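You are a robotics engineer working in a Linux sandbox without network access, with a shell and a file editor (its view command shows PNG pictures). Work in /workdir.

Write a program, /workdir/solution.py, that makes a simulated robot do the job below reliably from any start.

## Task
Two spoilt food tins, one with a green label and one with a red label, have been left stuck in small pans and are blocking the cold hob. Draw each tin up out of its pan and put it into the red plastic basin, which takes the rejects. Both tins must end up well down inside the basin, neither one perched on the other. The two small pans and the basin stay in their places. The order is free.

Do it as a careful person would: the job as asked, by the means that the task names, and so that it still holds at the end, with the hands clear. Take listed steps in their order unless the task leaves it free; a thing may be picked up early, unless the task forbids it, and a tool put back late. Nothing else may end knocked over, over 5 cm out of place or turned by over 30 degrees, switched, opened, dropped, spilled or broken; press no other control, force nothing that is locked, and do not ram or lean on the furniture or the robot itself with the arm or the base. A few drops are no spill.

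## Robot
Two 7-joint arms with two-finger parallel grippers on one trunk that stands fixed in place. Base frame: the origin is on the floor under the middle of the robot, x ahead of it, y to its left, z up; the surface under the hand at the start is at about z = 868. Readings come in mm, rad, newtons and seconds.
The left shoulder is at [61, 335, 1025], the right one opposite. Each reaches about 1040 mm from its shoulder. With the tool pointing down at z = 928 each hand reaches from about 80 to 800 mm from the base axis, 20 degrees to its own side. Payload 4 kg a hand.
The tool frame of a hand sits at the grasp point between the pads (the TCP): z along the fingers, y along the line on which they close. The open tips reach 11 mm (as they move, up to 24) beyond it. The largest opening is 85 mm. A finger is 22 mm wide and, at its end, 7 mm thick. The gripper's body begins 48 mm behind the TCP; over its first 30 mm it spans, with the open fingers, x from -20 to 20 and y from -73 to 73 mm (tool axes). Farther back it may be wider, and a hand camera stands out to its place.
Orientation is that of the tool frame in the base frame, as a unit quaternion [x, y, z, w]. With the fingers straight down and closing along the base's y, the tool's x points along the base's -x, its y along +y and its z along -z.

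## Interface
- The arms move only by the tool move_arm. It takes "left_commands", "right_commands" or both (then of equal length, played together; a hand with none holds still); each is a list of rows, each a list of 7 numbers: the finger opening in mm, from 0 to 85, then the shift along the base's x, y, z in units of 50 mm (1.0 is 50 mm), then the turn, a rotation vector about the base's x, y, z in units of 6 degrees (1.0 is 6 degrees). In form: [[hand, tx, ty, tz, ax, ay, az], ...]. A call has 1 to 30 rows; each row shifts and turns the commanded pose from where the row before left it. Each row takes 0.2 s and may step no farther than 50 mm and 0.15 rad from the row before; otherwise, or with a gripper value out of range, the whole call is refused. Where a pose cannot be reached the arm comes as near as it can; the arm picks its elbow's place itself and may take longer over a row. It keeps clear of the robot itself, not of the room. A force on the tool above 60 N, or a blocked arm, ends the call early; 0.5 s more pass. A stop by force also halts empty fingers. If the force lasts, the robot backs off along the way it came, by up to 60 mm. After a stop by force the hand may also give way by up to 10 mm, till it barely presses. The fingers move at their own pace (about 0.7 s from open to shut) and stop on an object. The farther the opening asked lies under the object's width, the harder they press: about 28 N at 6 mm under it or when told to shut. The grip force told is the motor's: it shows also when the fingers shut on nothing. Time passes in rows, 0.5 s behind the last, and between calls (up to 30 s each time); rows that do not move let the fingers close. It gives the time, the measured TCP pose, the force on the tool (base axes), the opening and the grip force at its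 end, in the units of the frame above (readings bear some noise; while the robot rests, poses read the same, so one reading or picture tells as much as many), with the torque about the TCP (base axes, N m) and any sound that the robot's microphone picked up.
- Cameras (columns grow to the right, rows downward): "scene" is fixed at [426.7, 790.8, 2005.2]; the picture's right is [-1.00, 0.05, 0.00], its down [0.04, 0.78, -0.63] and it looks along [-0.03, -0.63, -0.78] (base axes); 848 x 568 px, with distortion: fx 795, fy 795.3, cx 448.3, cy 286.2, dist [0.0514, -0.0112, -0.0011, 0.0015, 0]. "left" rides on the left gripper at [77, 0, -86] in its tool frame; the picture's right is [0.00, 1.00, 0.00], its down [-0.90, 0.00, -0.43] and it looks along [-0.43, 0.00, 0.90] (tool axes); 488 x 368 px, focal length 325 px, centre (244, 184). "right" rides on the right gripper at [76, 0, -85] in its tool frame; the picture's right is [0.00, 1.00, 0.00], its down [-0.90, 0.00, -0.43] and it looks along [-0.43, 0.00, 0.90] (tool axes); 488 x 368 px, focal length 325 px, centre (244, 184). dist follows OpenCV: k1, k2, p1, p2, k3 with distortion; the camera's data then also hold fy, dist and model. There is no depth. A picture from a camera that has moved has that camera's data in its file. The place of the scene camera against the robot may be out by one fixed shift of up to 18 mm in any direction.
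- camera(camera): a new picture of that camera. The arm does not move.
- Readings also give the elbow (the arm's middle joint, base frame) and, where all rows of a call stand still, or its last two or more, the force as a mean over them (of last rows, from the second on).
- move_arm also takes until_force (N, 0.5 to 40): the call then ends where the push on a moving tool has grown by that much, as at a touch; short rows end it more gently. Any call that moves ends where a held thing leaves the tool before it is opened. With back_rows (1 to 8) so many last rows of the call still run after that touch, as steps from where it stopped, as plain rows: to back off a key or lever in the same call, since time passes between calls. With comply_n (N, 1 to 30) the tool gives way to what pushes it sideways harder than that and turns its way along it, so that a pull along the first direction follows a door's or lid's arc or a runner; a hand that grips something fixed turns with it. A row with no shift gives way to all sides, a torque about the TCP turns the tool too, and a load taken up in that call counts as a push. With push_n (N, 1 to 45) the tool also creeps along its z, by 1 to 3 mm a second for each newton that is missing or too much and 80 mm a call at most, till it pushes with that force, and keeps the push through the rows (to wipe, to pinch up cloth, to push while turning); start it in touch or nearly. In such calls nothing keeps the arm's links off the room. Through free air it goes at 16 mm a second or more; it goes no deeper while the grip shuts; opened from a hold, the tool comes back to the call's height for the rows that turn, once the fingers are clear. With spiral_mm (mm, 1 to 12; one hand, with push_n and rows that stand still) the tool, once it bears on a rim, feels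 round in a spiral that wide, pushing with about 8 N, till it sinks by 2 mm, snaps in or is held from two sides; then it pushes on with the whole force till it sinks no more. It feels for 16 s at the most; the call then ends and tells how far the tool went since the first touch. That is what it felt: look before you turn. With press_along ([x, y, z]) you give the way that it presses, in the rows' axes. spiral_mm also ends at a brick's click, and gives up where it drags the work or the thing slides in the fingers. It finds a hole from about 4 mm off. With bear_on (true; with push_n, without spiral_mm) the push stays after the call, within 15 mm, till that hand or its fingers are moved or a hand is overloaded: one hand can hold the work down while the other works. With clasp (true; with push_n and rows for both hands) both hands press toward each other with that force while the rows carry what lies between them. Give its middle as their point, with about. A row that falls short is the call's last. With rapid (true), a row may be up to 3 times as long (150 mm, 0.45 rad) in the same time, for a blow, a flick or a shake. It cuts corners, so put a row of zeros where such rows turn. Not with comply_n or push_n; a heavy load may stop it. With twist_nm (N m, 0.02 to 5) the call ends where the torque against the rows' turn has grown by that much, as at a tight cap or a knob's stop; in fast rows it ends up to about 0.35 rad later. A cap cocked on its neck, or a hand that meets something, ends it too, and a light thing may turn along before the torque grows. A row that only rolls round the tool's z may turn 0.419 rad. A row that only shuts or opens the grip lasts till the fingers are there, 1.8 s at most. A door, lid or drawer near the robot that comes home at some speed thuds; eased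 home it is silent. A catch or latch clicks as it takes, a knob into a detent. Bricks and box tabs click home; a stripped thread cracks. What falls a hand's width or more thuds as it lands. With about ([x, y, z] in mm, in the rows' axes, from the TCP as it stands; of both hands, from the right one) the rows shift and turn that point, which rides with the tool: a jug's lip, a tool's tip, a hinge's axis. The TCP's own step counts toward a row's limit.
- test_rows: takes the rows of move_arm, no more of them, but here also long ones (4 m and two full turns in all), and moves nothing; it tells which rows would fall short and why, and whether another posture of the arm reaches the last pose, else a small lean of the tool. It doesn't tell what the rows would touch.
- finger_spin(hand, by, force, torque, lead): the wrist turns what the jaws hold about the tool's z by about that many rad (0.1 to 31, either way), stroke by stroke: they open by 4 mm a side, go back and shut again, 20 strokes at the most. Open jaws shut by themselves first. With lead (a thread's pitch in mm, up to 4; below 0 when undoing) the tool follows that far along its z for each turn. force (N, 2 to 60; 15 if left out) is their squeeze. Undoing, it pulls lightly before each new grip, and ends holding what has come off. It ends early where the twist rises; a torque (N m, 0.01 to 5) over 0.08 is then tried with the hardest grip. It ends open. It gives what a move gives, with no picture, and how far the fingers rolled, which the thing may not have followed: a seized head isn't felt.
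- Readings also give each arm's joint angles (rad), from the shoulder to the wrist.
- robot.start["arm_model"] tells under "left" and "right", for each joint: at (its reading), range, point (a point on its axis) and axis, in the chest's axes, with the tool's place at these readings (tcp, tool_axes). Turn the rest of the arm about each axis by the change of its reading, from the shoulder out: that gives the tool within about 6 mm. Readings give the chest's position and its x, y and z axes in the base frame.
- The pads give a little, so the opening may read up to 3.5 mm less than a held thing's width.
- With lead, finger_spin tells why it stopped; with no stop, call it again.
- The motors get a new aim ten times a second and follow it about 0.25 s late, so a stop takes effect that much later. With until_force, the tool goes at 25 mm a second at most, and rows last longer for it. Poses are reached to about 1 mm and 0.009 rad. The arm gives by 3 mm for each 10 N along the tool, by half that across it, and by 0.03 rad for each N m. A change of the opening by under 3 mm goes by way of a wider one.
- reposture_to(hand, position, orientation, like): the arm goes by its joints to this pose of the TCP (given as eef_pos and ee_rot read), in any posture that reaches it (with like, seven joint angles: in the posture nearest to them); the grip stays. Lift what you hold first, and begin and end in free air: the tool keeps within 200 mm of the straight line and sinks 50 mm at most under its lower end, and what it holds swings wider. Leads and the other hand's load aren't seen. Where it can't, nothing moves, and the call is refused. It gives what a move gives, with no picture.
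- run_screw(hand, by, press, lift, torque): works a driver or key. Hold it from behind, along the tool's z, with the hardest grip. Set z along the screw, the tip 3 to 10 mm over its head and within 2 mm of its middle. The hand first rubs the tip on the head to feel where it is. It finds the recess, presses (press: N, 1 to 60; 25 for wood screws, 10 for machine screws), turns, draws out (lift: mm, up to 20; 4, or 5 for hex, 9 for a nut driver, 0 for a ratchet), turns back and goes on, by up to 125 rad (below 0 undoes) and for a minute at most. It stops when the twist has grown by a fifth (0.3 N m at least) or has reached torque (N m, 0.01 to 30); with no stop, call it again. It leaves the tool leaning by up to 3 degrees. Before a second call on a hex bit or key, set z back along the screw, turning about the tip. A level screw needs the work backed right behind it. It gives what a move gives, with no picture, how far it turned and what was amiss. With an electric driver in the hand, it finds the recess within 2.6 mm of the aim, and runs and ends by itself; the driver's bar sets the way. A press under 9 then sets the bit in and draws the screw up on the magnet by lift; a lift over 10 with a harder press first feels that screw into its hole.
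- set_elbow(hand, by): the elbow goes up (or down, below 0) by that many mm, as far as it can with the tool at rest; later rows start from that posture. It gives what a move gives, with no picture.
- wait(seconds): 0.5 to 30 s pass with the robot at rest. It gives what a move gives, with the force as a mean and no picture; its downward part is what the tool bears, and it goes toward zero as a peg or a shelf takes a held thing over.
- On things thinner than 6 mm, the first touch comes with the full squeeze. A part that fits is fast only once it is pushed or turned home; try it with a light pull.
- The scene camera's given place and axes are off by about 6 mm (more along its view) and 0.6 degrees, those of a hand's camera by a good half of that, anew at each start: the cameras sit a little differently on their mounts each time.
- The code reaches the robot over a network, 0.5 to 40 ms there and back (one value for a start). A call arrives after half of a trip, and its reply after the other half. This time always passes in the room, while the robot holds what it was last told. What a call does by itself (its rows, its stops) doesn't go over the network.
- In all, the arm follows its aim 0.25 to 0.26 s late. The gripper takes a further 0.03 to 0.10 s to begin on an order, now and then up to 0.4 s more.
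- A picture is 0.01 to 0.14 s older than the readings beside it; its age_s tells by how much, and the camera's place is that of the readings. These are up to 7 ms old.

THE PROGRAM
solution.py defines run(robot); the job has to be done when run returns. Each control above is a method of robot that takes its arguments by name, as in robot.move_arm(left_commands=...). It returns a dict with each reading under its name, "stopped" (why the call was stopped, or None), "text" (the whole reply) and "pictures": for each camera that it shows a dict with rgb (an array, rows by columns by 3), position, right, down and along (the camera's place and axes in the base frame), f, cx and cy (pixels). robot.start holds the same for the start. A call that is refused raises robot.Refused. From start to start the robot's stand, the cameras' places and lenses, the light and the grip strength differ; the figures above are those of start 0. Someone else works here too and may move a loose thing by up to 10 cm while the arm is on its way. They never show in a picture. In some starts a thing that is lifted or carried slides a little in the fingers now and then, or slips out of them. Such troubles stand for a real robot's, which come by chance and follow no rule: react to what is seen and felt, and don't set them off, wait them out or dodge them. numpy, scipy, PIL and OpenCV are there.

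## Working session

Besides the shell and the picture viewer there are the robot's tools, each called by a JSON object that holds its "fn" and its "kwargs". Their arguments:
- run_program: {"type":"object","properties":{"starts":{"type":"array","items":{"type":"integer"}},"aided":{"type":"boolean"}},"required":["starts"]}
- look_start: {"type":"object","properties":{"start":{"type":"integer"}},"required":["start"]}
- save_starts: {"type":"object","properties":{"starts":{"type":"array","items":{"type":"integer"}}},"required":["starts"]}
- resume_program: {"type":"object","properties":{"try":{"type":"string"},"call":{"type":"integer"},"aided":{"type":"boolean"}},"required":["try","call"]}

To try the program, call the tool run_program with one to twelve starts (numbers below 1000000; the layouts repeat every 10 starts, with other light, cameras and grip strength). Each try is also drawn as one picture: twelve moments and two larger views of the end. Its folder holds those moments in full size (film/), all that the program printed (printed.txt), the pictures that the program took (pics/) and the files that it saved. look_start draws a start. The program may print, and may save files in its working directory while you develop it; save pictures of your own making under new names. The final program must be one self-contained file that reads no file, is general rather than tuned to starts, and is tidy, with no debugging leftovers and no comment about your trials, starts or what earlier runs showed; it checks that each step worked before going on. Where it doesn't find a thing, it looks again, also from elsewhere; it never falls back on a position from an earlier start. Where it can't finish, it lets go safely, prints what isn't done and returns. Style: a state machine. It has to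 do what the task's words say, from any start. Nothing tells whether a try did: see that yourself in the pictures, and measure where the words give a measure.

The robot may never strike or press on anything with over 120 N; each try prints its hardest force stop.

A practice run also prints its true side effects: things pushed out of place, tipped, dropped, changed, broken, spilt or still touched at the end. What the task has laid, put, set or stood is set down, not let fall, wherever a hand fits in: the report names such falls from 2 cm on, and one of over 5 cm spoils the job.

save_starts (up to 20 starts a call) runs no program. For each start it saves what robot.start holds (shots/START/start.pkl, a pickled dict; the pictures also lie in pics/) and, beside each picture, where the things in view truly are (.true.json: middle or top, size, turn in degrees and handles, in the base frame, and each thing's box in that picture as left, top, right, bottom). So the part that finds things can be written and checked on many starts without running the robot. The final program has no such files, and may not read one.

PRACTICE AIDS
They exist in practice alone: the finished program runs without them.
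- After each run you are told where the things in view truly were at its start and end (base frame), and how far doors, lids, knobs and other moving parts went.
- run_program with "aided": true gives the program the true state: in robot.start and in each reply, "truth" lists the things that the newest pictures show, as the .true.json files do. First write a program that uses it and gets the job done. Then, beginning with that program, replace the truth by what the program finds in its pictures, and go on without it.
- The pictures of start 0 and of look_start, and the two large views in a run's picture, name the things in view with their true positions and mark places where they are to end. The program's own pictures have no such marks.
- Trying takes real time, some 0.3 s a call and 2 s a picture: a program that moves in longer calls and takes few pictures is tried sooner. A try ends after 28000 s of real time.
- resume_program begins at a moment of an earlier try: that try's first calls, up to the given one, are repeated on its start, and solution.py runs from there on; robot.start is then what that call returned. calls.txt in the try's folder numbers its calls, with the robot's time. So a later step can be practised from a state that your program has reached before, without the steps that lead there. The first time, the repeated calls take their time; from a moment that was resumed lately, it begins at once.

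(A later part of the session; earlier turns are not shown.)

{"fn": "run_program", "kwargs": {"starts": [47,48,49,50,51,52,53,54,55,56,57,58]}}

```text
start 47: the program ran to its end; ended at 111 s after 66 calls; force stops 0; side effects: none; picture: runs/010_start47/film.png
truly, at the start (base frame, mm): food tin middle [477.0, 233.0, 970.0], turned 180.0 degrees; plastic basin middle [570.0, 20.0, 958.0], turned 180.0 degrees; food tin middle [478.0, -235.0, 970.0], turned 180.0 degrees; old milk pan middle [478.0, -197.0, 964.0], turned 180.0 degrees; simmer ring knob middle [354.0, -98.0, 876.0], turned to 0.0 degrees (shut 0.0, open 170.0); small ring knob middle [354.0, -170.0, 876.0], turned to 0.0 degrees (shut 0.0, open 170.0); wok ring knob middle [354.0, -23.0, 876.0], turned to 0.0 degrees (shut 0.0, open 170.0); steel milk pot middle [477.0, 233.0, 952.0], turned 180.0 degrees; hob spark button middle [359.0, -235.0, 872.0], slid to -0.0 (shut 0.0, open 4.0); large ring knob middle [354.0, 49.0, 876.0], turned to 0.0 degrees (shut 0.0, open 170.0); medium ring knob middle [354.0, 120.0, 876.0], turned to 0.0 degrees (shut 0.0, open 170.0); large burner cap middle [482.0, 242.0, 896.0], turned 180.0 degrees; wok pan support middle [563.0, 20.0, 890.0], turned 180.0 degrees; far pan support middle [574.0, -229.0, 890.0], turned 180.0 degrees; near pan support middle [574.0, 239.0, 890.0], turned 180.0 degrees; simmer burner cap middle [660.0, -225.0, 896.0], turned 180.0 degrees
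truly, at the end (base frame, mm): food tin middle [570.0, 63.0, 970.0], turned 180.0 degrees; plastic basin middle [570.0, 20.0, 958.0], turned 180.0 degrees; food tin middle [571.0, -22.0, 970.0], turned 176.0 degrees; steel milk pot middle [477.0, 233.0, 952.0], turned 180.0 degrees; old milk pan middle [478.0, -197.0, 964.0], turned 180.0 degrees; hob spark button middle [359.0, -235.0, 872.0], slid to -0.0 (shut 0.0, open 4.0); large burner cap middle [482.0, 242.0, 896.0], turned 180.0 degrees; small ring knob middle [354.0, -170.0, 876.0], turned to 0.0 degrees (shut 0.0, open 170.0); medium ring knob middle [354.0, 120.0, 876.0], turned to 0.0 degrees (shut 0.0, open 170.0); simmer ring knob middle [354.0, -98.0, 876.0], turned to 0.0 degrees (shut 0.0, open 170.0); near pan support middle [574.0, 239.0, 890.0], turned 180.0 degrees; far pan support middle [574.0, -229.0, 890.0], turned 180.0 degrees; fork middle [595.0, -515.0, 927.0], turned 180.0 degrees; large ring knob middle [354.0, 49.0, 876.0], turned to 0.0 degrees (shut 0.0, open 170.0); wok ring knob middle [354.0, -23.0, 876.0], turned to 0.0 degrees (shut 0.0, open 170.0); medium burner cap middle [662.0, 245.0, 896.0], turned 180.0 degrees
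truly, parts that move: simmer ring knob turns from 0 (shut) to 170 (open) degrees: 0 at the start, 0 to 0 on the way, 0 at the end; small ring knob turns from 0 (shut) to 170 (open) degrees: 0 at the start, 0 to 0 on the way, 0 at the end; wok ring knob turns from 0 (shut) to 170 (open) degrees: 0 at the start, 0 to 0 on the way, 0 at the end; hob spark button slides from 0 (shut) to 4 (open) mm: -0 at the start, -0 to -0 on the way, -0 at the end; large ring knob turns from 0 (shut) to 170 (open) degrees: 0 at the start, 0 to 0 on the way, 0 at the end; medium ring knob turns from 0 (shut) to 170 (open) degrees: 0 at the start, 0 to 0 on the way, 0 at the end

start 48: the program ran to its end; ended at 108 s after 66 calls; force stops 0; side effects: none; picture: runs/010_start48/film.png
truly, at the start (base frame, mm): food tin middle [427.0, 233.0, 970.0], turned 180.0 degrees; plastic basin middle [520.0, 20.0, 958.0], turned 180.0 degrees; food tin middle [428.0, -235.0, 970.0], turned 180.0 degrees; old milk pan middle [428.0, -197.0, 964.0], turned 180.0 degrees; steel milk pot middle [427.0, 233.0, 952.0], turned 180.0 degrees; simmer ring knob middle [304.0, -98.0, 876.0], turned to 0.0 degrees (shut 0.0, open 170.0); wok ring knob middle [304.0, -23.0, 876.0], turned to 0.0 degrees (shut 0.0, open 170.0); large burner cap middle [432.0, 242.0, 896.0], turned 180.0 degrees; small ring knob middle [304.0, -170.0, 876.0], turned to 0.0 degrees (shut 0.0, open 170.0); medium ring knob middle [304.0, 120.0, 876.0], turned to 0.0 degrees (shut 0.0, open 170.0); large ring knob middle [304.0, 49.0, 876.0], turned to 0.0 degrees (shut 0.0, open 170.0); wok pan support middle [513.0, 20.0, 890.0], turned 180.0 degrees; hob spark button middle [309.0, -235.0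, 872.0], slid to -0.0 (shut 0.0, open 4.0); far pan support middle [524.0, -229.0, 890.0], turned 180.0 degrees; near pan support middle [524.0, 239.0, 890.0], turned 180.0 degrees; simmer burner cap middle [610.0, -225.0, 896.0], turned 180.0 degrees
truly, at the end (base frame, mm): food tin middle [521.0, 62.0, 970.0], turned -179.0 degrees; plastic basin middle [520.0, 20.0, 958.0], turned 180.0 degrees; food tin middle [521.0, -25.0, 970.0], turned 180.0 degrees; steel milk pot middle [427.0, 233.0, 952.0], turned 180.0 degrees; old milk pan middle [428.0, -197.0, 964.0], turned 180.0 degrees; large burner cap middle [432.0, 242.0, 896.0], turned 180.0 degrees; hob spark button middle [309.0, -235.0, 872.0], slid to -0.0 (shut 0.0, open 4.0); small ring knob middle [304.0, -170.0, 876.0], turned to 0.0 degrees (shut 0.0, open 170.0); medium ring knob middle [304.0, 120.0, 876.0], turned to 0.0 degrees (shut 0.0, open 170.0); near pan support middle [524.0, 239.0, 890.0], turned 180.0 degrees; far pan support middle [524.0, -229.0, 890.0], turned 180.0 degrees; fork middle [545.0, -515.0, 927.0], turned 180.0 degrees; simmer ring knob middle [304.0, -98.0, 876.0], turned to 0.0 degrees (shut 0.0, open 170.0); large ring knob middle [304.0, 49.0, 876.0], turned to 0.0 degrees (shut 0.0, open 170.0); medium burner cap middle [612.0, 245.0, 896.0], turned 180.0 degrees; simmer burner cap middle [610.0, -225.0, 896.0], turned 180.0 degrees
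truly, parts that move: simmer ring knob turns from 0 (shut) to 170 (open) degrees: 0 at the start, 0 to 0 on the way, 0 at the end; wok ring knob turns from 0 (shut) to 170 (open) degrees: 0 at the start, 0 to 0 on the way, 0 at the end; small ring knob turns from 0 (shut) to 170 (open) degrees: 0 at the start, 0 to 0 on the way, 0 at the end; medium ring knob turns from 0 (shut) to 170 (open) degrees: 0 at the start, 0 to 0 on the way, 0 at the end; large ring knob turns from 0 (shut) to 170 (open) degrees: 0 at the start, 0 to 0 on the way, 0 at the end; hob spark button slides from 0 (shut) to 4 (open) mm: -0 at the start, -0 to -0 on the way, -0 at the end

start 49: the program ran to its end; ended at 109 s after 66 calls; force stops 0; side effects: none; picture: runs/010_start49/film.png
truly, at the start (base frame, mm): food tin middle [427.0, 283.0, 970.0], turned 180.0 degrees; plastic basin middle [520.0, 70.0, 958.0], turned 180.0 degrees; food tin middle [428.0, -185.0, 970.0], turned 180.0 degrees; steel milk pot middle [427.0, 283.0, 952.0], turned 180.0 degrees; old milk pan middle [428.0, -147.0, 964.0], turned 180.0 degrees; large burner cap middle [432.0, 292.0, 896.0], turned 180.0 degrees; simmer ring knob middle [304.0, -48.0, 876.0], turned to 0.0 degrees (shut 0.0, open 170.0); small ring knob middle [304.0, -120.0, 876.0], turned to 0.0 degrees (shut 0.0, open 170.0); wok ring knob middle [304.0, 27.0, 876.0], turned to 0.0 degrees (shut 0.0, open 170.0); medium ring knob middle [304.0, 170.0, 876.0], turned to 0.0 degrees (shut 0.0, open 170.0); hob spark button middle [309.0, -185.0, 872.0], slid to -0.0 (shut 0.0, open 4.0); large ring knob middle [304.0, 99.0, 876.0], turned to 0.0 degrees (shut 0.0, open 170.0); near pan support middle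 [524.0, 289.0, 890.0], turned 180.0 degrees; wok pan support middle [513.0, 70.0, 890.0], turned 180.0 degrees; far pan support middle [524.0, -179.0, 890.0], turned 180.0 degrees; medium burner cap middle [612.0, 295.0, 896.0], turned 180.0 degrees
truly, at the end (base frame, mm): food tin middle [522.0, 112.0, 970.0], turned 180.0 degrees; plastic basin middle [520.0, 70.0, 958.0], turned 180.0 degrees; food tin middle [522.0, 27.0, 970.0], turned 179.0 degrees; steel milk pot middle [427.0, 283.0, 952.0], turned 180.0 degrees; large burner cap middle [432.0, 292.0, 896.0], turned 180.0 degrees; old milk pan middle [428.0, -147.0, 964.0], turned 180.0 degrees; hob spark button middle [309.0, -185.0, 872.0], slid to -0.0 (shut 0.0, open 4.0); medium ring knob middle [304.0, 170.0, 876.0], turned to 0.0 degrees (shut 0.0, open 170.0); fork middle [545.0, -465.0, 927.0], turned 180.0 degrees; near pan support middle [524.0, 289.0, 890.0], turned 180.0 degrees; small ring knob middle [304.0, -120.0, 876.0], turned to 0.0 degrees (shut 0.0, open 170.0); large ring knob middle [304.0, 99.0, 876.0], turned to 0.0 degrees (shut 0.0, open 170.0); far pan support middle [524.0, -179.0, 890.0], turned 180.0 degrees; medium burner cap middle [612.0, 295.0, 896.0], turned 180.0 degrees; simmer ring knob middle [304.0, -48.0, 876.0], turned to 0.0 degrees (shut 0.0, open 170.0); wok ring knob middle [304.0, 27.0, 876.0], turned to 0.0 degrees (shut 0.0, open 170.0)
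truly, parts that move: simmer ring knob turns from 0 (shut) to 170 (open) degrees: 0 at the start, 0 to 0 on the way, 0 at the end; small ring knob turns from 0 (shut) to 170 (open) degrees: 0 at the start, 0 to 0 on the way, 0 at the end; wok ring knob turns from 0 (shut) to 170 (open) degrees: 0 at the start, 0 to 0 on the way, 0 at the end; medium ring knob turns from 0 (shut) to 170 (open) degrees: 0 at the start, 0 to 0 on the way, 0 at the end; hob spark button slides from 0 (shut) to 4 (open) mm: -0 at the start, -0 to -0 on the way, -0 at the end; large ring knob turns from 0 (shut) to 170 (open) degrees: 0 at the start, 0 to 0 on the way, 0 at the end

start 50: the program ran to its end; ended at 113 s after 66 calls; force stops 0; side effects: none; picture: runs/010_start50/film.png
truly, at the start (base frame, mm): food tin middle [427.0, 283.0, 970.0], turned 180.0 degrees; plastic basin middle [520.0, 70.0, 958.0], turned 180.0 degrees; food tin middle [428.0, -185.0, 970.0], turned 180.0 degrees; steel milk pot middle [427.0, 283.0, 952.0], turned 180.0 degrees; old milk pan middle [428.0, -147.0, 964.0], turned 180.0 degrees; large burner cap middle [432.0, 292.0, 896.0], turned 180.0 degrees; medium ring knob middle [304.0, 170.0, 876.0], turned to 0.0 degrees (shut 0.0, open 170.0); simmer ring knob middle [304.0, -48.0, 876.0], turned to 0.0 degrees (shut 0.0, open 170.0); near pan support middle [524.0, 289.0, 890.0], turned 180.0 degrees; wok ring knob middle [304.0, 27.0, 876.0], turned to 0.0 degrees (shut 0.0, open 170.0); small ring knob middle [304.0, -120.0, 876.0], turned to 0.0 degrees (shut 0.0, open 170.0); large ring knob middle [304.0, 99.0, 876.0], turned to 0.0 degrees (shut 0.0, open 170.0); wok pan support middle [513.0, 70.0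, 890.0], turned 180.0 degrees; hob spark button middle [309.0, -185.0, 872.0], slid to -0.0 (shut 0.0, open 4.0); far pan support middle [524.0, -179.0, 890.0], turned 180.0 degrees; medium burner cap middle [612.0, 295.0, 896.0], turned 180.0 degrees
truly, at the end (base frame, mm): food tin middle [523.0, 114.0, 970.0], turned 175.0 degrees; plastic basin middle [520.0, 70.0, 958.0], turned 180.0 degrees; food tin middle [523.0, 29.0, 970.0], turned 179.0 degrees; steel milk pot middle [427.0, 283.0, 952.0], turned 180.0 degrees; large burner cap middle [432.0, 292.0, 896.0], turned 180.0 degrees; old milk pan middle [428.0, -147.0, 964.0], turned 180.0 degrees; hob spark button middle [309.0, -185.0, 872.0], slid to -0.0 (shut 0.0, open 4.0); medium ring knob middle [304.0, 170.0, 876.0], turned to 0.0 degrees (shut 0.0, open 170.0); fork middle [545.0, -465.0, 927.0], turned 180.0 degrees; near pan support middle [524.0, 289.0, 890.0], turned 180.0 degrees; small ring knob middle [304.0, -120.0, 876.0], turned to 0.0 degrees (shut 0.0, open 170.0); large ring knob middle [304.0, 99.0, 876.0], turned to 0.0 degrees (shut 0.0, open 170.0); far pan support middle [524.0, -179.0, 890.0], turned 180.0 degrees; medium burner cap middle [612.0, 295.0, 896.0], turned 180.0 degrees; simmer ring knob middle [304.0, -48.0, 876.0], turned to 0.0 degrees (shut 0.0, open 170.0); wok ring knob middle [304.0, 27.0, 876.0], turned to 0.0 degrees (shut 0.0, open 170.0)
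truly, parts that move: medium ring knob turns from 0 (shut) to 170 (open) degrees: 0 at the start, 0 to 0 on the way, 0 at the end; simmer ring knob turns from 0 (shut) to 170 (open) degrees: 0 at the start, 0 to 0 on the way, 0 at the end; wok ring knob turns from 0 (shut) to 170 (open) degrees: 0 at the start, 0 to 0 on the way, 0 at the end; small ring knob turns from 0 (shut) to 170 (open) degrees: 0 at the start, 0 to 0 on the way, 0 at the end; large ring knob turns from 0 (shut) to 170 (open) degrees: 0 at the start, 0 to 0 on the way, 0 at the end; hob spark button slides from 0 (shut) to 4 (open) mm: -0 at the start, -0 to -0 on the way, -0 at the end

start 51: the program ran to its end; ended at 112 s after 66 calls; force stops 0; side effects: none; picture: runs/010_start51/film.png
truly, at the start (base frame, mm): food tin middle [477.0, 233.0, 970.0], turned 180.0 degrees; plastic basin middle [570.0, 20.0, 958.0], turned 180.0 degrees; food tin middle [478.0, -235.0, 970.0], turned 180.0 degrees; old milk pan middle [478.0, -197.0, 964.0], turned 180.0 degrees; steel milk pot middle [477.0, 233.0, 952.0], turned 180.0 degrees; simmer ring knob middle [354.0, -98.0, 876.0], turned to 0.0 degrees (shut 0.0, open 170.0); medium ring knob middle [354.0, 120.0, 876.0], turned to 0.0 degrees (shut 0.0, open 170.0); small ring knob middle [354.0, -170.0, 876.0], turned to 0.0 degrees (shut 0.0, open 170.0); wok ring knob middle [354.0, -23.0, 876.0], turned to 0.0 degrees (shut 0.0, open 170.0); large burner cap middle [482.0, 242.0, 896.0], turned 180.0 degrees; large ring knob middle [354.0, 49.0, 876.0], turned to 0.0 degrees (shut 0.0, open 170.0); hob spark button middle [359.0, -235.0, 872.0], slid to -0.0 (shut 0.0, open 4.0); wok pan support middle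 [563.0, 20.0, 890.0], turned 180.0 degrees; far pan support middle [574.0, -229.0, 890.0], turned 180.0 degrees; near pan support middle [574.0, 239.0, 890.0], turned 180.0 degrees; simmer burner cap middle [660.0, -225.0, 896.0], turned 180.0 degrees
truly, at the end (base frame, mm): food tin middle [571.0, 63.0, 970.0], turned 180.0 degrees; plastic basin middle [570.0, 20.0, 958.0], turned 180.0 degrees; food tin middle [570.0, -23.0, 970.0], turned 180.0 degrees; steel milk pot middle [477.0, 233.0, 952.0], turned 180.0 degrees; old milk pan middle [478.0, -197.0, 964.0], turned 180.0 degrees; hob spark button middle [359.0, -235.0, 872.0], slid to -0.0 (shut 0.0, open 4.0); large burner cap middle [482.0, 242.0, 896.0], turned 180.0 degrees; small ring knob middle [354.0, -170.0, 876.0], turned to 0.0 degrees (shut 0.0, open 170.0); medium ring knob middle [354.0, 120.0, 876.0], turned to 0.0 degrees (shut 0.0, open 170.0); simmer ring knob middle [354.0, -98.0, 876.0], turned to 0.0 degrees (shut 0.0, open 170.0); near pan support middle [574.0, 239.0, 890.0], turned 180.0 degrees; far pan support middle [574.0, -229.0, 890.0], turned 180.0 degrees; fork middle [595.0, -515.0, 927.0], turned 180.0 degrees; large ring knob middle [354.0, 49.0, 876.0], turned to 0.0 degrees (shut 0.0, open 170.0); wok ring knob middle [354.0, -23.0, 876.0], turned to 0.0 degrees (shut 0.0, open 170.0); medium burner cap middle [662.0, 245.0, 896.0], turned 180.0 degrees
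truly, parts that move: simmer ring knob turns from 0 (shut) to 170 (open) degrees: 0 at the start, 0 to 0 on the way, 0 at the end; medium ring knob turns from 0 (shut) to 170 (open) degrees: 0 at the start, 0 to 0 on the way, 0 at the end; small ring knob turns from 0 (shut) to 170 (open) degrees: 0 at the start, 0 to 0 on the way, 0 at the end; wok ring knob turns from 0 (shut) to 170 (open) degrees: 0 at the start, 0 to 0 on the way, 0 at the end; large ring knob turns from 0 (shut) to 170 (open) degrees: 0 at the start, 0 to 0 on the way, 0 at the end; hob spark button slides from 0 (shut) to 4 (open) mm: -0 at the start, -0 to -0 on the way, -0 at the end

start 52: the program ran to its end; ended at 133 s after 78 calls; force stops 0; side effects: none; picture: runs/010_start52/film.png
truly, at the start (base frame, mm): food tin middle [427.0, 233.0, 970.0], turned 180.0 degrees; plastic basin middle [520.0, 20.0, 958.0], turned 180.0 degrees; food tin middle [428.0, -235.0, 970.0], turned 180.0 degrees; old milk pan middle [428.0, -197.0, 964.0], turned 180.0 degrees; steel milk pot middle [427.0, 233.0, 952.0], turned 180.0 degrees; simmer ring knob middle [304.0, -98.0, 876.0], turned to 0.0 degrees (shut 0.0, open 170.0); small ring knob middle [304.0, -170.0, 876.0], turned to 0.0 degrees (shut 0.0, open 170.0); large burner cap middle [432.0, 242.0, 896.0], turned 180.0 degrees; medium ring knob middle [304.0, 120.0, 876.0], turned to 0.0 degrees (shut 0.0, open 170.0); wok ring knob middle [304.0, -23.0, 876.0], turned to 0.0 degrees (shut 0.0, open 170.0); large ring knob middle [304.0, 49.0, 876.0], turned to 0.0 degrees (shut 0.0, open 170.0); hob spark button middle [309.0, -235.0, 872.0], slid to -0.0 (shut 0.0, open 4.0); far pan support middle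 [524.0, -229.0, 890.0], turned 180.0 degrees; wok pan support middle [513.0, 20.0, 890.0], turned 180.0 degrees; near pan support middle [524.0, 239.0, 890.0], turned 180.0 degrees; simmer burner cap middle [610.0, -225.0, 896.0], turned 180.0 degrees
truly, at the end (base frame, mm): food tin middle [522.0, 65.0, 970.0], turned -179.0 degrees; plastic basin middle [520.0, 20.0, 958.0], turned 180.0 degrees; food tin middle [522.0, -23.0, 970.0], turned 179.0 degrees; steel milk pot middle [427.0, 233.0, 952.0], turned 180.0 degrees; old milk pan middle [428.0, -197.0, 964.0], turned 180.0 degrees; large burner cap middle [432.0, 242.0, 896.0], turned 180.0 degrees; hob spark button middle [309.0, -235.0, 872.0], slid to -0.0 (shut 0.0, open 4.0); small ring knob middle [304.0, -170.0, 876.0], turned to 0.0 degrees (shut 0.0, open 170.0); medium ring knob middle [304.0, 120.0, 876.0], turned to 0.0 degrees (shut 0.0, open 170.0); near pan support middle [524.0, 239.0, 890.0], turned 180.0 degrees; far pan support middle [524.0, -229.0, 890.0], turned 180.0 degrees; fork middle [545.0, -515.0, 927.0], turned 180.0 degrees; simmer ring knob middle [304.0, -98.0, 876.0], turned to 0.0 degrees (shut 0.0, open 170.0); large ring knob middle [304.0, 49.0, 876.0], turned to 0.0 degrees (shut 0.0, open 170.0); medium burner cap middle [612.0, 245.0, 896.0], turned 180.0 degrees; simmer burner cap middle [610.0, -225.0, 896.0], turned 180.0 degrees
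truly, parts that move: simmer ring knob turns from 0 (shut) to 170 (open) degrees: 0 at the start, 0 to 0 on the way, 0 at the end; small ring knob turns from 0 (shut) to 170 (open) degrees: 0 at the start, 0 to 0 on the way, 0 at the end; medium ring knob turns from 0 (shut) to 170 (open) degrees: 0 at the start, 0 to 0 on the way, 0 at the end; wok ring knob turns from 0 (shut) to 170 (open) degrees: 0 at the start, 0 to 0 on the way, 0 at the end; large ring knob turns from 0 (shut) to 170 (open) degrees: 0 at the start, 0 to 0 on the way, 0 at the end; hob spark button slides from 0 (shut) to 4 (open) mm: -0 at the start, -0 to -0 on the way, -0 at the end

start 53: the program ran to its end; ended at 110 s after 66 calls; force stops 0; side effects: none; picture: runs/010_start53/film.png
truly, at the start (base frame, mm): food tin middle [427.0, 283.0, 970.0], turned -180.0 degrees; plastic basin middle [520.0, 70.0, 958.0], turned -180.0 degrees; food tin middle [428.0, -185.0, 970.0], turned 180.0 degrees; steel milk pot middle [427.0, 283.0, 952.0], turned -180.0 degrees; old milk pan middle [428.0, -147.0, 964.0], turned 180.0 degrees; simmer ring knob middle [304.0, -48.0, 876.0], turned to 0.0 degrees (shut 0.0, open 170.0); small ring knob middle [304.0, -120.0, 876.0], turned to 0.0 degrees (shut 0.0, open 170.0); wok ring knob middle [304.0, 27.0, 876.0], turned to 0.0 degrees (shut 0.0, open 170.0); medium ring knob middle [304.0, 170.0, 876.0], turned to 0.0 degrees (shut 0.0, open 170.0); hob spark button middle [309.0, -185.0, 872.0], slid to -0.0 (shut 0.0, open 4.0); near pan support middle [524.0, 289.0, 890.0], turned 180.0 degrees; far pan support middle [524.0, -178.0, 890.0], turned 180.0 degrees; large ring knob middle [304.0, 99.0, 876.0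], turned to 0.0 degrees (shut 0.0, open 170.0); wok pan support middle [513.0, 70.0, 890.0], turned 180.0 degrees; medium burner cap middle [612.0, 295.0, 896.0], turned 180.0 degrees; simmer burner cap middle [610.0, -175.0, 896.0], turned 180.0 degrees
truly, at the end (base frame, mm): food tin middle [521.0, 113.0, 970.0], turned 180.0 degrees; plastic basin middle [520.0, 70.0, 958.0], turned 180.0 degrees; food tin middle [522.0, 28.0, 970.0], turned -180.0 degrees; steel milk pot middle [427.0, 283.0, 952.0], turned -180.0 degrees; large burner cap middle [432.0, 292.0, 896.0], turned 180.0 degrees; old milk pan middle [428.0, -147.0, 964.0], turned 180.0 degrees; hob spark button middle [309.0, -185.0, 872.0], slid to -0.0 (shut 0.0, open 4.0); medium ring knob middle [304.0, 170.0, 876.0], turned to 0.0 degrees (shut 0.0, open 170.0); fork middle [545.0, -465.0, 927.0], turned 180.0 degrees; near pan support middle [524.0, 289.0, 890.0], turned -180.0 degrees; small ring knob middle [304.0, -120.0, 876.0], turned to 0.0 degrees (shut 0.0, open 170.0); large ring knob middle [304.0, 99.0, 876.0], turned to 0.0 degrees (shut 0.0, open 170.0); far pan support middle [524.0, -179.0, 890.0], turned -180.0 degrees; medium burner cap middle [612.0, 295.0, 896.0], turned 180.0 degrees; simmer ring knob middle [304.0, -48.0, 876.0], turned to 0.0 degrees (shut 0.0, open 170.0); wok ring knob middle [304.0, 27.0, 876.0], turned to 0.0 degrees (shut 0.0, open 170.0)
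truly, parts that move: simmer ring knob turns from 0 (shut) to 170 (open) degrees: 0 at the start, 0 to 0 on the way, 0 at the end; small ring knob turns from 0 (shut) to 170 (open) degrees: 0 at the start, 0 to 0 on the way, 0 at the end; wok ring knob turns from 0 (shut) to 170 (open) degrees: 0 at the start, 0 to 0 on the way, 0 at the end; medium ring knob turns from 0 (shut) to 170 (open) degrees: 0 at the start, 0 to 0 on the way, 0 at the end; hob spark button slides from 0 (shut) to 4 (open) mm: -0 at the start, -0 to -0 on the way, -0 at the end; large ring knob turns from 0 (shut) to 170 (open) degrees: 0 at the start, 0 to 0 on the way, 0 at the end

start 54: the program ran to its end; ended at 130 s after 80 calls; force stops 0; side effects: none; picture: runs/010_start54/film.png
truly, at the start (base frame, mm): food tin middle [477.0, 233.0, 970.0], turned 180.0 degrees; plastic basin middle [570.0, 20.0, 958.0], turned 180.0 degrees; food tin middle [478.0, -235.0, 970.0], turned 180.0 degrees; old milk pan middle [478.0, -197.0, 964.0], turned 180.0 degrees; steel milk pot middle [477.0, 233.0, 952.0], turned 180.0 degrees; simmer ring knob middle [354.0, -98.0, 876.0], turned to 0.0 degrees (shut 0.0, open 170.0); small ring knob middle [354.0, -170.0, 876.0], turned to 0.0 degrees (shut 0.0, open 170.0); medium ring knob middle [354.0, 120.0, 876.0], turned to 0.0 degrees (shut 0.0, open 170.0); wok ring knob middle [354.0, -23.0, 876.0], turned to 0.0 degrees (shut 0.0, open 170.0); large burner cap middle [482.0, 242.0, 896.0], turned 180.0 degrees; hob spark button middle [359.0, -235.0, 872.0], slid to -0.0 (shut 0.0, open 4.0); large ring knob middle [354.0, 49.0, 876.0], turned to 0.0 degrees (shut 0.0, open 170.0); far pan support middle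 [574.0, -229.0, 890.0], turned 180.0 degrees; near pan support middle [574.0, 239.0, 890.0], turned 180.0 degrees; wok pan support middle [563.0, 20.0, 890.0], turned 180.0 degrees; hood lamp switch middle [448.0, -215.0, 1589.0], slid to 0.0 (shut 0.0, open 16.0)
truly, at the end (base frame, mm): food tin middle [571.0, 61.0, 970.0], turned 180.0 degrees; plastic basin middle [570.0, 20.0, 958.0], turned 180.0 degrees; food tin middle [571.0, -22.0, 970.0], turned -171.0 degrees; steel milk pot middle [477.0, 233.0, 952.0], turned 180.0 degrees; old milk pan middle [479.0, -197.0, 964.0], turned -179.0 degrees; hob spark button middle [359.0, -235.0, 872.0], slid to -0.0 (shut 0.0, open 4.0); large burner cap middle [482.0, 242.0, 896.0], turned 180.0 degrees; small ring knob middle [354.0, -170.0, 876.0], turned to 0.0 degrees (shut 0.0, open 170.0); medium ring knob middle [354.0, 120.0, 876.0], turned to 0.0 degrees (shut 0.0, open 170.0); simmer ring knob middle [354.0, -98.0, 876.0], turned to 0.0 degrees (shut 0.0, open 170.0); near pan support middle [574.0, 239.0, 890.0], turned 180.0 degrees; far pan support middle [574.0, -229.0, 890.0], turned 180.0 degrees; fork middle [595.0, -515.0, 927.0], turned 180.0 degrees; large ring knob middle [354.0, 49.0, 876.0], turned to 0.0 degrees (shut 0.0, open 170.0); wok ring knob middle [354.0, -23.0, 876.0], turned to 0.0 degrees (shut 0.0, open 170.0); medium burner cap middle [662.0, 245.0, 896.0], turned 180.0 degrees
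truly, parts that move: simmer ring knob turns from 0 (shut) to 170 (open) degrees: 0 at the start, 0 to 0 on the way, 0 at the end; small ring knob turns from 0 (shut) to 170 (open) degrees: 0 at the start, 0 to 0 on the way, 0 at the end; medium ring knob turns from 0 (shut) to 170 (open) degrees: 0 at the start, 0 to 0 on the way, 0 at the end; wok ring knob turns from 0 (shut) to 170 (open) degrees: 0 at the start, 0 to 0 on the way, 0 at the end; hob spark button slides from 0 (shut) to 4 (open) mm: -0 at the start, -0 to -0 on the way, -0 at the end; large ring knob turns from 0 (shut) to 170 (open) degrees: 0 at the start, 0 to 0 on the way, 0 at the end; hood lamp switch slides from 0 (shut) to 16 (open) mm: 0 at the start, 0 to 0 on the way, 0 at the end

start 55: the program ran to its end; ended at 145 s after 90 calls; force stops 0; side effects: none; picture: runs/010_start55/film.png
truly, at the start (base frame, mm): food tin middle [427.0, 233.0, 970.0], turned -180.0 degrees; plastic basin middle [520.0, 20.0, 958.0], turned -180.0 degrees; food tin middle [428.0, -235.0, 970.0], turned 180.0 degrees; old milk pan middle [428.0, -197.0, 964.0], turned 180.0 degrees; simmer ring knob middle [304.0, -98.0, 876.0], turned to 0.0 degrees (shut 0.0, open 170.0); steel milk pot middle [427.0, 233.0, 952.0], turned -180.0 degrees; wok ring knob middle [304.0, -23.0, 876.0], turned to 0.0 degrees (shut 0.0, open 170.0); small ring knob middle [304.0, -170.0, 876.0], turned to 0.0 degrees (shut 0.0, open 170.0); large ring knob middle [304.0, 49.0, 876.0], turned to 0.0 degrees (shut 0.0, open 170.0); hob spark button middle [309.0, -235.0, 872.0], slid to -0.0 (shut 0.0, open 4.0); wok pan support middle [513.0, 20.0, 890.0], turned 180.0 degrees; far pan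 support middle [524.0, -228.0, 890.0], turned 180.0 degrees; large burner cap middle [432.0, 242.0, 896.0], turned 180.0 degrees; medium ring knob middle [304.0, 120.0, 876.0], turned to 0.0 degrees (shut 0.0, open 170.0); simmer burner cap middle [610.0, -225.0, 896.0], turned 180.0 degrees; near pan support middle [524.0, 239.0, 890.0], turned 180.0 degrees
truly, at the end (base frame, mm): food tin middle [522.0, 64.0, 970.0], turned -166.0 degrees; plastic basin middle [520.0, 20.0, 958.0], turned 180.0 degrees; food tin middle [521.0, -23.0, 970.0], turned 179.0 degrees; steel milk pot middle [427.0, 233.0, 952.0], turned -180.0 degrees; old milk pan middle [428.0, -197.0, 964.0], turned -179.0 degrees; large burner cap middle [432.0, 242.0, 896.0], turned 180.0 degrees; hob spark button middle [309.0, -235.0, 872.0], slid to -0.0 (shut 0.0, open 4.0); small ring knob middle [304.0, -170.0, 876.0], turned to 0.0 degrees (shut 0.0, open 170.0); medium ring knob middle [304.0, 120.0, 876.0], turned to 0.0 degrees (shut 0.0, open 170.0); near pan support middle [524.0, 239.0, 890.0], turned -180.0 degrees; far pan support middle [524.0, -229.0, 890.0], turned -180.0 degrees; simmer ring knob middle [304.0, -98.0, 876.0], turned to 0.0 degrees (shut 0.0, open 170.0); fork middle [545.0, -515.0, 927.0], turned 180.0 degrees; large ring knob middle [304.0, 49.0, 876.0], turned to 0.0 degrees (shut 0.0, open 170.0); medium burner cap middle [612.0, 245.0, 896.0], turned 180.0 degrees; simmer burner cap middle [610.0, -225.0, 896.0], turned 180.0 degrees
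truly, parts that move: simmer ring knob turns from 0 (shut) to 170 (open) degrees: 0 at the start, 0 to 0 on the way, 0 at the end; wok ring knob turns from 0 (shut) to 170 (open) degrees: 0 at the start, 0 to 0 on the way, 0 at the end; small ring knob turns from 0 (shut) to 170 (open) degrees: 0 at the start, 0 to 0 on the way, 0 at the end; large ring knob turns from 0 (shut) to 170 (open) degrees: 0 at the start, 0 to 0 on the way, 0 at the end; hob spark button slides from 0 (shut) to 4 (open) mm: -0 at the start, -0 to -0 on the way, -0 at the end; medium ring knob turns from 0 (shut) to 170 (open) degrees: 0 at the start, 0 to 0 on the way, 0 at the end

start 56: the program ran to its end; ended at 109 s after 66 calls; force stops 0; side effects: none; picture: runs/010_start56/film.png
truly, at the start (base frame, mm): food tin middle [427.0, 283.0, 970.0], turned -180.0 degrees; plastic basin middle [520.0, 70.0, 958.0], turned -180.0 degrees; food tin middle [428.0, -185.0, 970.0], turned 180.0 degrees; old milk pan middle [428.0, -147.0, 964.0], turned 180.0 degrees; steel milk pot middle [427.0, 283.0, 952.0], turned -180.0 degrees; medium ring knob middle [304.0, 170.0, 876.0], turned to 0.0 degrees (shut 0.0, open 170.0); simmer ring knob middle [304.0, -48.0, 876.0], turned to 0.0 degrees (shut 0.0, open 170.0); small ring knob middle [304.0, -120.0, 876.0], turned to 0.0 degrees (shut 0.0, open 170.0); large burner cap middle [432.0, 292.0, 896.0], turned 180.0 degrees; large ring knob middle [304.0, 99.0, 876.0], turned to 0.0 degrees (shut 0.0, open 170.0); wok ring knob middle [304.0, 27.0, 876.0], turned to 0.0 degrees (shut 0.0, open 170.0); hob spark button middle [309.0, -185.0, 872.0], slid to -0.0 (shut 0.0, open 4.0); far pan support middle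 [524.0, -178.0, 890.0], turned 180.0 degrees; wok pan support middle [513.0, 70.0, 890.0], turned 180.0 degrees; near pan support middle [524.0, 289.0, 890.0], turned 180.0 degrees; simmer burner cap middle [610.0, -175.0, 896.0], turned 180.0 degrees
truly, at the end (base frame, mm): food tin middle [523.0, 114.0, 970.0], turned 180.0 degrees; plastic basin middle [520.0, 70.0, 958.0], turned 180.0 degrees; food tin middle [521.0, 28.0, 970.0], turned 179.0 degrees; steel milk pot middle [427.0, 283.0, 952.0], turned -180.0 degrees; large burner cap middle [432.0, 292.0, 896.0], turned 180.0 degrees; old milk pan middle [428.0, -147.0, 964.0], turned -180.0 degrees; hob spark button middle [309.0, -185.0, 872.0], slid to -0.0 (shut 0.0, open 4.0); medium ring knob middle [304.0, 170.0, 876.0], turned to 0.0 degrees (shut 0.0, open 170.0); fork middle [545.0, -465.0, 927.0], turned 180.0 degrees; near pan support middle [524.0, 290.0, 890.0], turned 180.0 degrees; small ring knob middle [304.0, -120.0, 876.0], turned to 0.0 degrees (shut 0.0, open 170.0); large ring knob middle [304.0, 99.0, 876.0], turned to 0.0 degrees (shut 0.0, open 170.0); far pan support middle [524.0, -179.0, 890.0], turned -180.0 degrees; medium burner cap middle [612.0, 295.0, 896.0], turned 180.0 degrees; simmer ring knob middle [304.0, -48.0, 876.0], turned to 0.0 degrees (shut 0.0, open 170.0); wok ring knob middle [304.0, 27.0, 876.0], turned to 0.0 degrees (shut 0.0, open 170.0)
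truly, parts that move: medium ring knob turns from 0 (shut) to 170 (open) degrees: 0 at the start, 0 to 0 on the way, 0 at the end; simmer ring knob turns from 0 (shut) to 170 (open) degrees: 0 at the start, 0 to 0 on the way, 0 at the end; small ring knob turns from 0 (shut) to 170 (open) degrees: 0 at the start, 0 to 0 on the way, 0 at the end; large ring knob turns from 0 (shut) to 170 (open) degrees: 0 at the start, 0 to 0 on the way, 0 at the end; wok ring knob turns from 0 (shut) to 170 (open) degrees: 0 at the start, 0 to 0 on the way, 0 at the end; hob spark button slides from 0 (shut) to 4 (open) mm: -0 at the start, -0 to -0 on the way, -0 at the end

start 57: the program ran to its end; ended at 110 s after 66 calls; force stops 0; side effects: none; picture: runs/010_start57/film.png
truly, at the start (base frame, mm): food tin middle [477.0, 233.0, 970.0], turned 180.0 degrees; plastic basin middle [570.0, 20.0, 958.0], turned 180.0 degrees; food tin middle [478.0, -235.0, 970.0], turned 180.0 degrees; old milk pan middle [478.0, -197.0, 964.0], turned 180.0 degrees; steel milk pot middle [477.0, 233.0, 952.0], turned 180.0 degrees; simmer ring knob middle [354.0, -98.0, 876.0], turned to 0.0 degrees (shut 0.0, open 170.0); wok ring knob middle [354.0, -23.0, 876.0], turned to 0.0 degrees (shut 0.0, open 170.0); small ring knob middle [354.0, -170.0, 876.0], turned to 0.0 degrees (shut 0.0, open 170.0); medium ring knob middle [354.0, 120.0, 876.0], turned to 0.0 degrees (shut 0.0, open 170.0); large ring knob middle [354.0, 49.0, 876.0], turned to 0.0 degrees (shut 0.0, open 170.0); hob spark button middle [359.0, -235.0, 872.0], slid to -0.0 (shut 0.0, open 4.0); large burner cap middle [482.0, 242.0, 896.0], turned 180.0 degrees; wok pan support middle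 [563.0, 20.0, 890.0], turned 180.0 degrees; far pan support middle [574.0, -229.0, 890.0], turned 180.0 degrees; near pan support middle [574.0, 239.0, 890.0], turned 180.0 degrees
truly, at the end (base frame, mm): food tin middle [571.0, 62.0, 970.0], turned -180.0 degrees; plastic basin middle [570.0, 20.0, 958.0], turned 180.0 degrees; food tin middle [572.0, -22.0, 970.0], turned 179.0 degrees; steel milk pot middle [477.0, 233.0, 952.0], turned 180.0 degrees; old milk pan middle [478.0, -197.0, 964.0], turned 180.0 degrees; hob spark button middle [359.0, -235.0, 872.0], slid to -0.0 (shut 0.0, open 4.0); large burner cap middle [482.0, 242.0, 896.0], turned 180.0 degrees; small ring knob middle [354.0, -170.0, 876.0], turned to 0.0 degrees (shut 0.0, open 170.0); medium ring knob middle [354.0, 120.0, 876.0], turned to 0.0 degrees (shut 0.0, open 170.0); simmer ring knob middle [354.0, -98.0, 876.0], turned to 0.0 degrees (shut 0.0, open 170.0); near pan support middle [574.0, 239.0, 890.0], turned 180.0 degrees; far pan support middle [574.0, -229.0, 890.0], turned 180.0 degrees; fork middle [595.0, -515.0, 927.0], turned 180.0 degrees; large ring knob middle [354.0, 49.0, 876.0], turned to 0.0 degrees (shut 0.0, open 170.0); wok ring knob middle [354.0, -23.0, 876.0], turned to 0.0 degrees (shut 0.0, open 170.0); medium burner cap middle [662.0, 245.0, 896.0], turned 180.0 degrees
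truly, parts that move: simmer ring knob turns from 0 (shut) to 170 (open) degrees: 0 at the start, 0 to 0 on the way, 0 at the end; wok ring knob turns from 0 (shut) to 170 (open) degrees: 0 at the start, 0 to 0 on the way, 0 at the end; small ring knob turns from 0 (shut) to 170 (open) degrees: 0 at the start, 0 to 0 on the way, 0 at the end; medium ring knob turns from 0 (shut) to 170 (open) degrees: 0 at the start, 0 to 0 on the way, 0 at the end; large ring knob turns from 0 (shut) to 170 (open) degrees: 0 at the start, 0 to 0 on the way, 0 at the end; hob spark button slides from 0 (shut) to 4 (open) mm: -0 at the start, -0 to -0 on the way, -0 at the end

start 58: the program ran to its end; ended at 126 s after 78 calls; force stops 0; side effects: none; picture: runs/010_start58/film.png
truly, at the start (base frame, mm): food tin middle [427.0, 233.0, 970.0], turned 180.0 degrees; plastic basin middle [520.0, 20.0, 958.0], turned 180.0 degrees; food tin middle [428.0, -235.0, 970.0], turned 180.0 degrees; steel milk pot middle [427.0, 233.0, 952.0], turned 180.0 degrees; old milk pan middle [428.0, -197.0, 964.0], turned 180.0 degrees; large burner cap middle [432.0, 242.0, 896.0], turned 180.0 degrees; medium ring knob middle [304.0, 120.0, 876.0], turned to 0.0 degrees (shut 0.0, open 170.0); large ring knob middle [304.0, 49.0, 876.0], turned to 0.0 degrees (shut 0.0, open 170.0); simmer ring knob middle [304.0, -98.0, 876.0], turned to 0.0 degrees (shut 0.0, open 170.0); small ring knob middle [304.0, -170.0, 876.0], turned to 0.0 degrees (shut 0.0, open 170.0); wok ring knob middle [304.0, -23.0, 876.0], turned to 0.0 degrees (shut 0.0, open 170.0); near pan support middle [524.0, 239.0, 890.0], turned 180.0 degrees; hob spark button middle [309.0, -235.0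, 872.0], slid to -0.0 (shut 0.0, open 4.0); wok pan support middle [513.0, 20.0, 890.0], turned 180.0 degrees; far pan support middle [524.0, -229.0, 890.0], turned 180.0 degrees; medium burner cap middle [612.0, 245.0, 896.0], turned 180.0 degrees
truly, at the end (base frame, mm): food tin middle [522.0, 62.0, 970.0], turned 180.0 degrees; plastic basin middle [520.0, 20.0, 958.0], turned 180.0 degrees; food tin middle [521.0, -24.0, 970.0], turned -176.0 degrees; steel milk pot middle [427.0, 233.0, 952.0], turned 180.0 degrees; old milk pan middle [428.0, -197.0, 964.0], turned 180.0 degrees; hob spark button middle [309.0, -235.0, 872.0], slid to -0.0 (shut 0.0, open 4.0); large burner cap middle [432.0, 242.0, 896.0], turned 180.0 degrees; small ring knob middle [304.0, -170.0, 876.0], turned to 0.0 degrees (shut 0.0, open 170.0); medium ring knob middle [304.0, 120.0, 876.0], turned to 0.0 degrees (shut 0.0, open 170.0); near pan support middle [524.0, 239.0, 890.0], turned 180.0 degrees; far pan support middle [524.0, -229.0, 890.0], turned 180.0 degrees; fork middle [545.0, -515.0, 927.0], turned 180.0 degrees; simmer ring knob middle [304.0, -98.0, 876.0], turned to 0.0 degrees (shut 0.0, open 170.0); large ring knob middle [304.0, 49.0, 876.0], turned to 0.0 degrees (shut 0.0, open 170.0); medium burner cap middle [612.0, 245.0, 896.0], turned 180.0 degrees; simmer burner cap middle [610.0, -225.0, 896.0], turned 180.0 degrees
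truly, parts that move: medium ring knob turns from 0 (shut) to 170 (open) degrees: 0 at the start, 0 to 0 on the way, 0 at the end; large ring knob turns from 0 (shut) to 170 (open) degrees: 0 at the start, 0 to 0 on the way, 0 at the end; simmer ring knob turns from 0 (shut) to 170 (open) degrees: 0 at the start, 0 to 0 on the way, 0 at the end; small ring knob turns from 0 (shut) to 170 (open) degrees: 0 at the start, 0 to 0 on the way, 0 at the end; wok ring knob turns from 0 (shut) to 170 (open) degrees: 0 at the start, 0 to 0 on the way, 0 at the end; hob spark button slides from 0 (shut) to 4 (open) mm: -0 at the start, -0 to -0 on the way, -0 at the end
```

```bash
cd /workdir && awk 'length>100{print FILENAME": "FNR}' final.py; python -m pyflakes final.py 2>&1 | head; cat t8.py; cat rs.sh; cat show.sh; cat harness.py scen.py devwrap.py; ls
```

```text
python3.13: No module named pyflakes
from final import *
import pickle,json,glob
np.set_printoptions(precision=0,suppress=True,linewidth=200)
for s in range(20):
    d=pickle.load(open(f'shots/{s}/start.pkl','rb'))
    T={}
    for f in glob.glob(f'shots/{s}/**/*.true.json',recursive=True):
        j=json.load(open(f)); j=j if isinstance(j,list) else j.get('things',j)
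        for t in j:
            c=t.get('centre')
            if 'basin' in t['name']: T['basin']=np.array(c)
    B=T['basin'];G=B+[-93,213,0];R=B+[-92,-255,0]
    views=[View(d['pictures'][k]) for k in ('left','right')]
    b=find_patch(views,'red',BASIN_RADIUS)
    out=[b-B]
    for c,X in (('green',G),('red',R)):
        p=find_patch(views,c,TIN_RADIUS/3,b); out.append(None if p is None else (p-X)[:2])
    print(s,*out)
#!/bin/bash
# short summary of a run's logs
for d in $(ls -dv runs/$1_start*); do echo "== $d $(cat $d/printed.txt | head -3 | cut -c1-150)"; grep -E "SETBACK" $d/log.txt | sed -E 's/ top\[.*SETBACK//' | cut -c1-170; done
#!/bin/bash
for d in "$@"; do echo "== $d $(cat runs/$d/printed.txt | cut -c1-170)"; grep -E "^ +[0-9.]+ |INJECT|stop " runs/$d/log.txt | grep -v -E "CHOOSE   ->SEARCH" | sed -E 's/ top\[.*foot\[[^]]*\]//; s/ +/ /g; s/stopped in row [0-9]+ \([a-z]+ hand\)//' | cut -c1-${W:-130}; done


# ======== disturbance harness (development only)
_KEYS = [359.3, 321.8, 329.0, 305.3, 313.1, 340.6, 317.4, 387.0, 330.7, 348.2]
_run = run
_seen = Counter()
_flags = {}
def run(robot):
    n = int(np.argmin(np.abs(np.array(_KEYS) - robot.start['left_eef_pos'][0])))
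    _log('SCENARIO', n)
    inner = Job.step
    def step(job, state):
        _seen[job.tin.colour, state.name] += 1
        _flags.clear()
        act = SCENARIOS.get(n, {}).get((job.tin.colour, state.name, _seen[job.tin.colour, state.name])) or SCENARIOS.get(n, {}).get((job.tin.colour, state.name, '*'))
        if act: _log('   INJECT', state.name); act(job)
        return inner(job, state)
    Job.step = step
    _run(robot)
def basin_by(*d):
    def f(j):
        j.basin = j.basin + [*d, 0]
        o = j.other(j.tin)
        if o.seen: o.top = o.top + [*d, 0]
    return f
def tin_by(*d):
    def f(j): j.tin.top = j.tin.top + [*d, 0]
    return f
def flag(name): return lambda j: _flags.__setitem__(name, True)
def heavy(j): j.empty_load -= 3
def drop_at(k):
    def f(j):
        j.hold_over(j.tin.top + k * (j.free_spot() - j.tin.top)); j.arm.grip(OPEN); j.arm.grip(SHUT)
    return f
def swing(a):
    def f(j):
        j.arm.grip(OPEN); j.arm.move(j.arm.position + 3 * UP, j.arm.attitude(WORK_YAW, a)); j.arm.grip(SHUT); j.foot = ORIGIN + [0, 0, 88]
        j.arm.rise()
    return f
_ft, _fb = find_tins, find_basin
def find_tins(v):
    r = _ft(v); _log('        tins', r); return {} if 'blind' in _flags else r
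def find_basin(v): return None if 'nobasin' in _flags else _fb(v)
SCENARIOS = {
 0: {('green','CARRY',1): basin_by(70,-70), ('red','CARRY',1): basin_by(-70,-70), ('green','SEARCH',1): tin_by(70,70), ('red','AIM',1): tin_by(0,100)},
 1: {('green','SEARCH',1): flag('blind'), ('red','LIFT',1): heavy, ('red','CARRY',1): basin_by(0,100)},
 2: {('green','LOWER',1): basin_by(0,-35), ('green','GRASP',1): tin_by(30,10), ('red','LOWER',1): basin_by(0,30), ('red','LIFT',1): swing(10)},
 5: {('green','LIFT',1): swing(-8), ('green','CARRY',1): basin_by(-100,0), ('red','SEARCH',1): flag('blind')},
}


# ======== development wrapper
import time as _t, traceback as _tb
_LOG = open('log.txt', 'w')
np.set_printoptions(precision=1, suppress=True, linewidth=200)
def _log(*a): _LOG.write(' '.join(map(str, a)) + '\n'); _LOG.flush()
_step = Job.step
def _logged_step(self, state):
    before = self.tin.trouble; self.tin.trouble = None; tin = self.tin
    nxt = _step(self, state)
    a = self.arm
    _log(f"{a.readings['time_s']:6.1f} {tin.colour:5} {a.side:5} {state.name:9}->{nxt.name:9} tcp{a.position} w{a.read('grip_width')} top{self.tin.top} basin{self.basin} foot{self.foot}", 'shift%s' % a.camera_shift if state.name == 'CALIBRATE' else '', ('SETBACK ' + tin.trouble) if tin.trouble else '')
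    if tin.trouble is None: tin.trouble = before
    return nxt
Job.step = _logged_step
_play = Arm.play
def _logged_play(self, *a, **k):
    r = _play(self, *a, **k)
    extra = [x[:110] for x in self.readings['text'].split('chest axes')[1].split('\n')[1:] if x.strip()]
    if r or extra: _log('        stop', self.position, self.read('wrist_force'), extra)
    return r
Arm.play = _logged_play
_load = Arm.load
def _logged_load(self):
    r = _load(self); _log('        load %.2f' % r, 'grip', self.read('grip_force')); return r
Arm.load = _logged_load
_climb = climb
_scores = []
def climb(*a, **k):
    r = _climb(*a, **k); _scores.append(r[1]); return r
def _wrap(name, every):
    f = globals()[name]
    def g(*a, **k):
        _scores.clear(); r = f(*a, **k); _log('        ' + name, r, ['%.2f' % s for s in _scores[every - 1::every]]); return r
    globals()[name] = g
_wrap('find_lids', 2); _wrap('find_basin', 3); _wrap('fit_tin_in_hand', 2)
aided_collect.py
aided_collect2.py
data.py
devwrap.py
err.pkl
final.py
final_v1.py
grid.py
harness.py
head.py
margins.py
mont.py
o1.txt
o2.txt
part_vision.py
part_vision_old.py
pics
rp.py
rs.sh
runs
scen.py
shots
show.sh
solution.py
start0
summ.py
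t1.py
t10.py
t11.py
t2.py
t3.py
t4.py
t5.py
t6.py
t7.py
t8.py
t9.py
tri.py
v
vis0.py
```

```bash
cd /workdir && ls runs/010_start52 runs/010_start52/pics; for s in 47 48 49 50 51 52 53 54 55 56 57 58; do echo "$s printed: $(cat runs/010_start$s/printed.txt | head -3)"; done; for s in 52 54; do echo == $s; cut -c1-150 runs/010_start$s/calls.txt; done
```

```text
runs/010_start52:
calls.txt
film
film.png
pics
printed.txt
solution.py

runs/010_start52/pics:
000_left.json
000_left.png
000_right.json
000_right.png
000_scene.json
000_scene.png
007_left.json
007_left.png
010_left.json
010_left.png
012_left.json
012_left.png
015_left.json
015_left.png
017_left.json
017_left.png
019_left.json
019_left.png
024_left.json
024_left.png
032_left.json
032_left.png
034_left.json
034_left.png
039_left.json
039_left.png
044_left.json
044_left.png
047_left.json
047_left.png
056_left.json
056_left.png
061_right.json
061_right.png
064_right.json
064_right.png
066_right.json
066_right.png
069_right.json
069_right.png
071_right.json
071_right.png
076_right.json
076_right.png
081_right.json
081_right.png
083_right.json
083_right.png
096_left.json
096_left.png
47 printed: 
48 printed: 
49 printed: 
50 printed: 
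51 printed: 
52 printed: 
53 printed: 
54 printed: 
55 printed: 
56 printed: 
57 printed: 
58 printed: 
== 52
1 1.4 s move_arm
2 2.5 s move_arm
3 3.2 s move_arm
4 5.4 s move_arm
5 7.3 s move_arm
6 7.3 s camera
7 11.4 s move_arm
8 11.4 s camera
9 14.1 s move_arm
10 14.1 s camera
11 17.9 s move_arm
12 17.9 s camera
13 20.6 s move_arm
14 20.6 s camera
15 22.6 s move_arm
16 22.7 s camera
17 24.9 s wait
18 25.8 s move_arm
19 28.2 s move_arm
20 28.2 s camera
21 30.4 s move_arm
22 32.2 s move_arm
23 33.1 s move_arm
24 35.3 s move_arm
25 37.8 s move_arm
26 37.8 s camera
27 41.8 s move_arm
28 41.9 s camera
29 44.2 s wait
30 45.1 s move_arm
31 47.5 s move_arm
32 47.5 s camera
33 49.7 s move_arm
34 51.6 s move_arm
35 52.6 s wait
36 52.6 s camera
37 55.7 s move_arm
38 55.8 s camera
39 57.4 s move_arm
40 62.5 s move_arm
41 64.5 s move_arm
42 66.0 s move_arm
43 67.6 s move_arm
44 70.1 s move_arm
45 70.1 s camera
46 72.1 s move_arm
47 75.0 s move_arm
48 78.1 s move_arm
49 78.1 s camera
50 81.9 s move_arm
51 81.9 s camera
52 85.5 s move_arm
53 85.5 s camera
54 88.0 s move_arm
55 88.0 s camera
56 90.7 s move_arm
57 90.7 s camera
58 92.7 s wait
59 93.8 s move_arm
60 96.1 s move_arm
61 96.1 s camera
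62 98.3 s move_arm
63 100.2 s move_arm
64 101.3 s wait
65 101.3 s camera
66 105.5 s move_arm
67 105.5 s camera
68 108.4 s move_arm
69 113.3 s move_arm
70 115.7 s move_arm
71 117.2 s move_arm
72 119.5 s move_arm
73 120.2 s move_arm
74 123.3 s move_arm
75 127.0 s move_arm
76 127.0 s camera
77 130.2 s move_arm
78 133.2 s move_arm
== 54
1 1.4 s move_arm
2 2.5 s move_arm
3 3.2 s move_arm
4 5.3 s move_arm
5 7.7 s move_arm
6 7.7 s camera
7 11.7 s move_arm
8 11.7 s camera
9 14.2 s move_arm
10 14.2 s camera
11 17.8 s move_arm
12 17.8 s camera
13 20.5 s move_arm
14 20.6 s camera
15 22.6 s move_arm
16 22.6 s camera
17 24.8 s wait
18 25.7 s move_arm
19 27.9 s move_arm
20 27.9 s camera
21 30.0 s move_arm
22 31.9 s move_arm
23 32.9 s wait
24 33.0 s camera
25 36.0 s move_arm
26 36.0 s camera
27 37.7 s move_arm
28 42.6 s move_arm
29 44.8 s move_arm
30 46.3 s move_arm
31 47.9 s move_arm
32 50.4 s move_arm
33 50.4 s camera
34 53.0 s move_arm
35 56.1 s move_arm
36 57.8 s move_arm
37 57.8 s camera
38 60.2 s move_arm
39 60.2 s camera
40 64.0 s move_arm
41 64.0 s camera
42 66.6 s move_arm
43 66.6 s camera
44 68.6 s move_arm
45 68.6 s camera
46 70.9 s wait
47 71.8 s move_arm
48 74.1 s move_arm
49 74.2 s camera
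50 76.5 s move_arm
51 78.4 s move_arm
52 79.4 s wait
53 80.1 s move_arm
54 80.8 s move_arm
55 83.0 s move_arm
56 85.5 s move_arm
57 85.5 s camera
58 89.7 s move_arm
59 89.7 s camera
60 92.0 s wait
61 92.9 s move_arm
62 95.2 s move_arm
63 95.2 s camera
64 97.6 s move_arm
65 99.5 s move_arm
66 100.5 s wait
67 100.5 s camera
68 103.9 s move_arm
69 103.9 s camera
70 106.2 s move_arm
71 111.2 s move_arm
72 113.4 s move_arm
73 115.0 s move_arm
74 116.5 s move_arm
75 117.2 s move_arm
76 120.6 s move_arm
77 124.5 s move_arm
78 124.5 s camera
79 127.2 s move_arm
80 130.3 s move_arm
```

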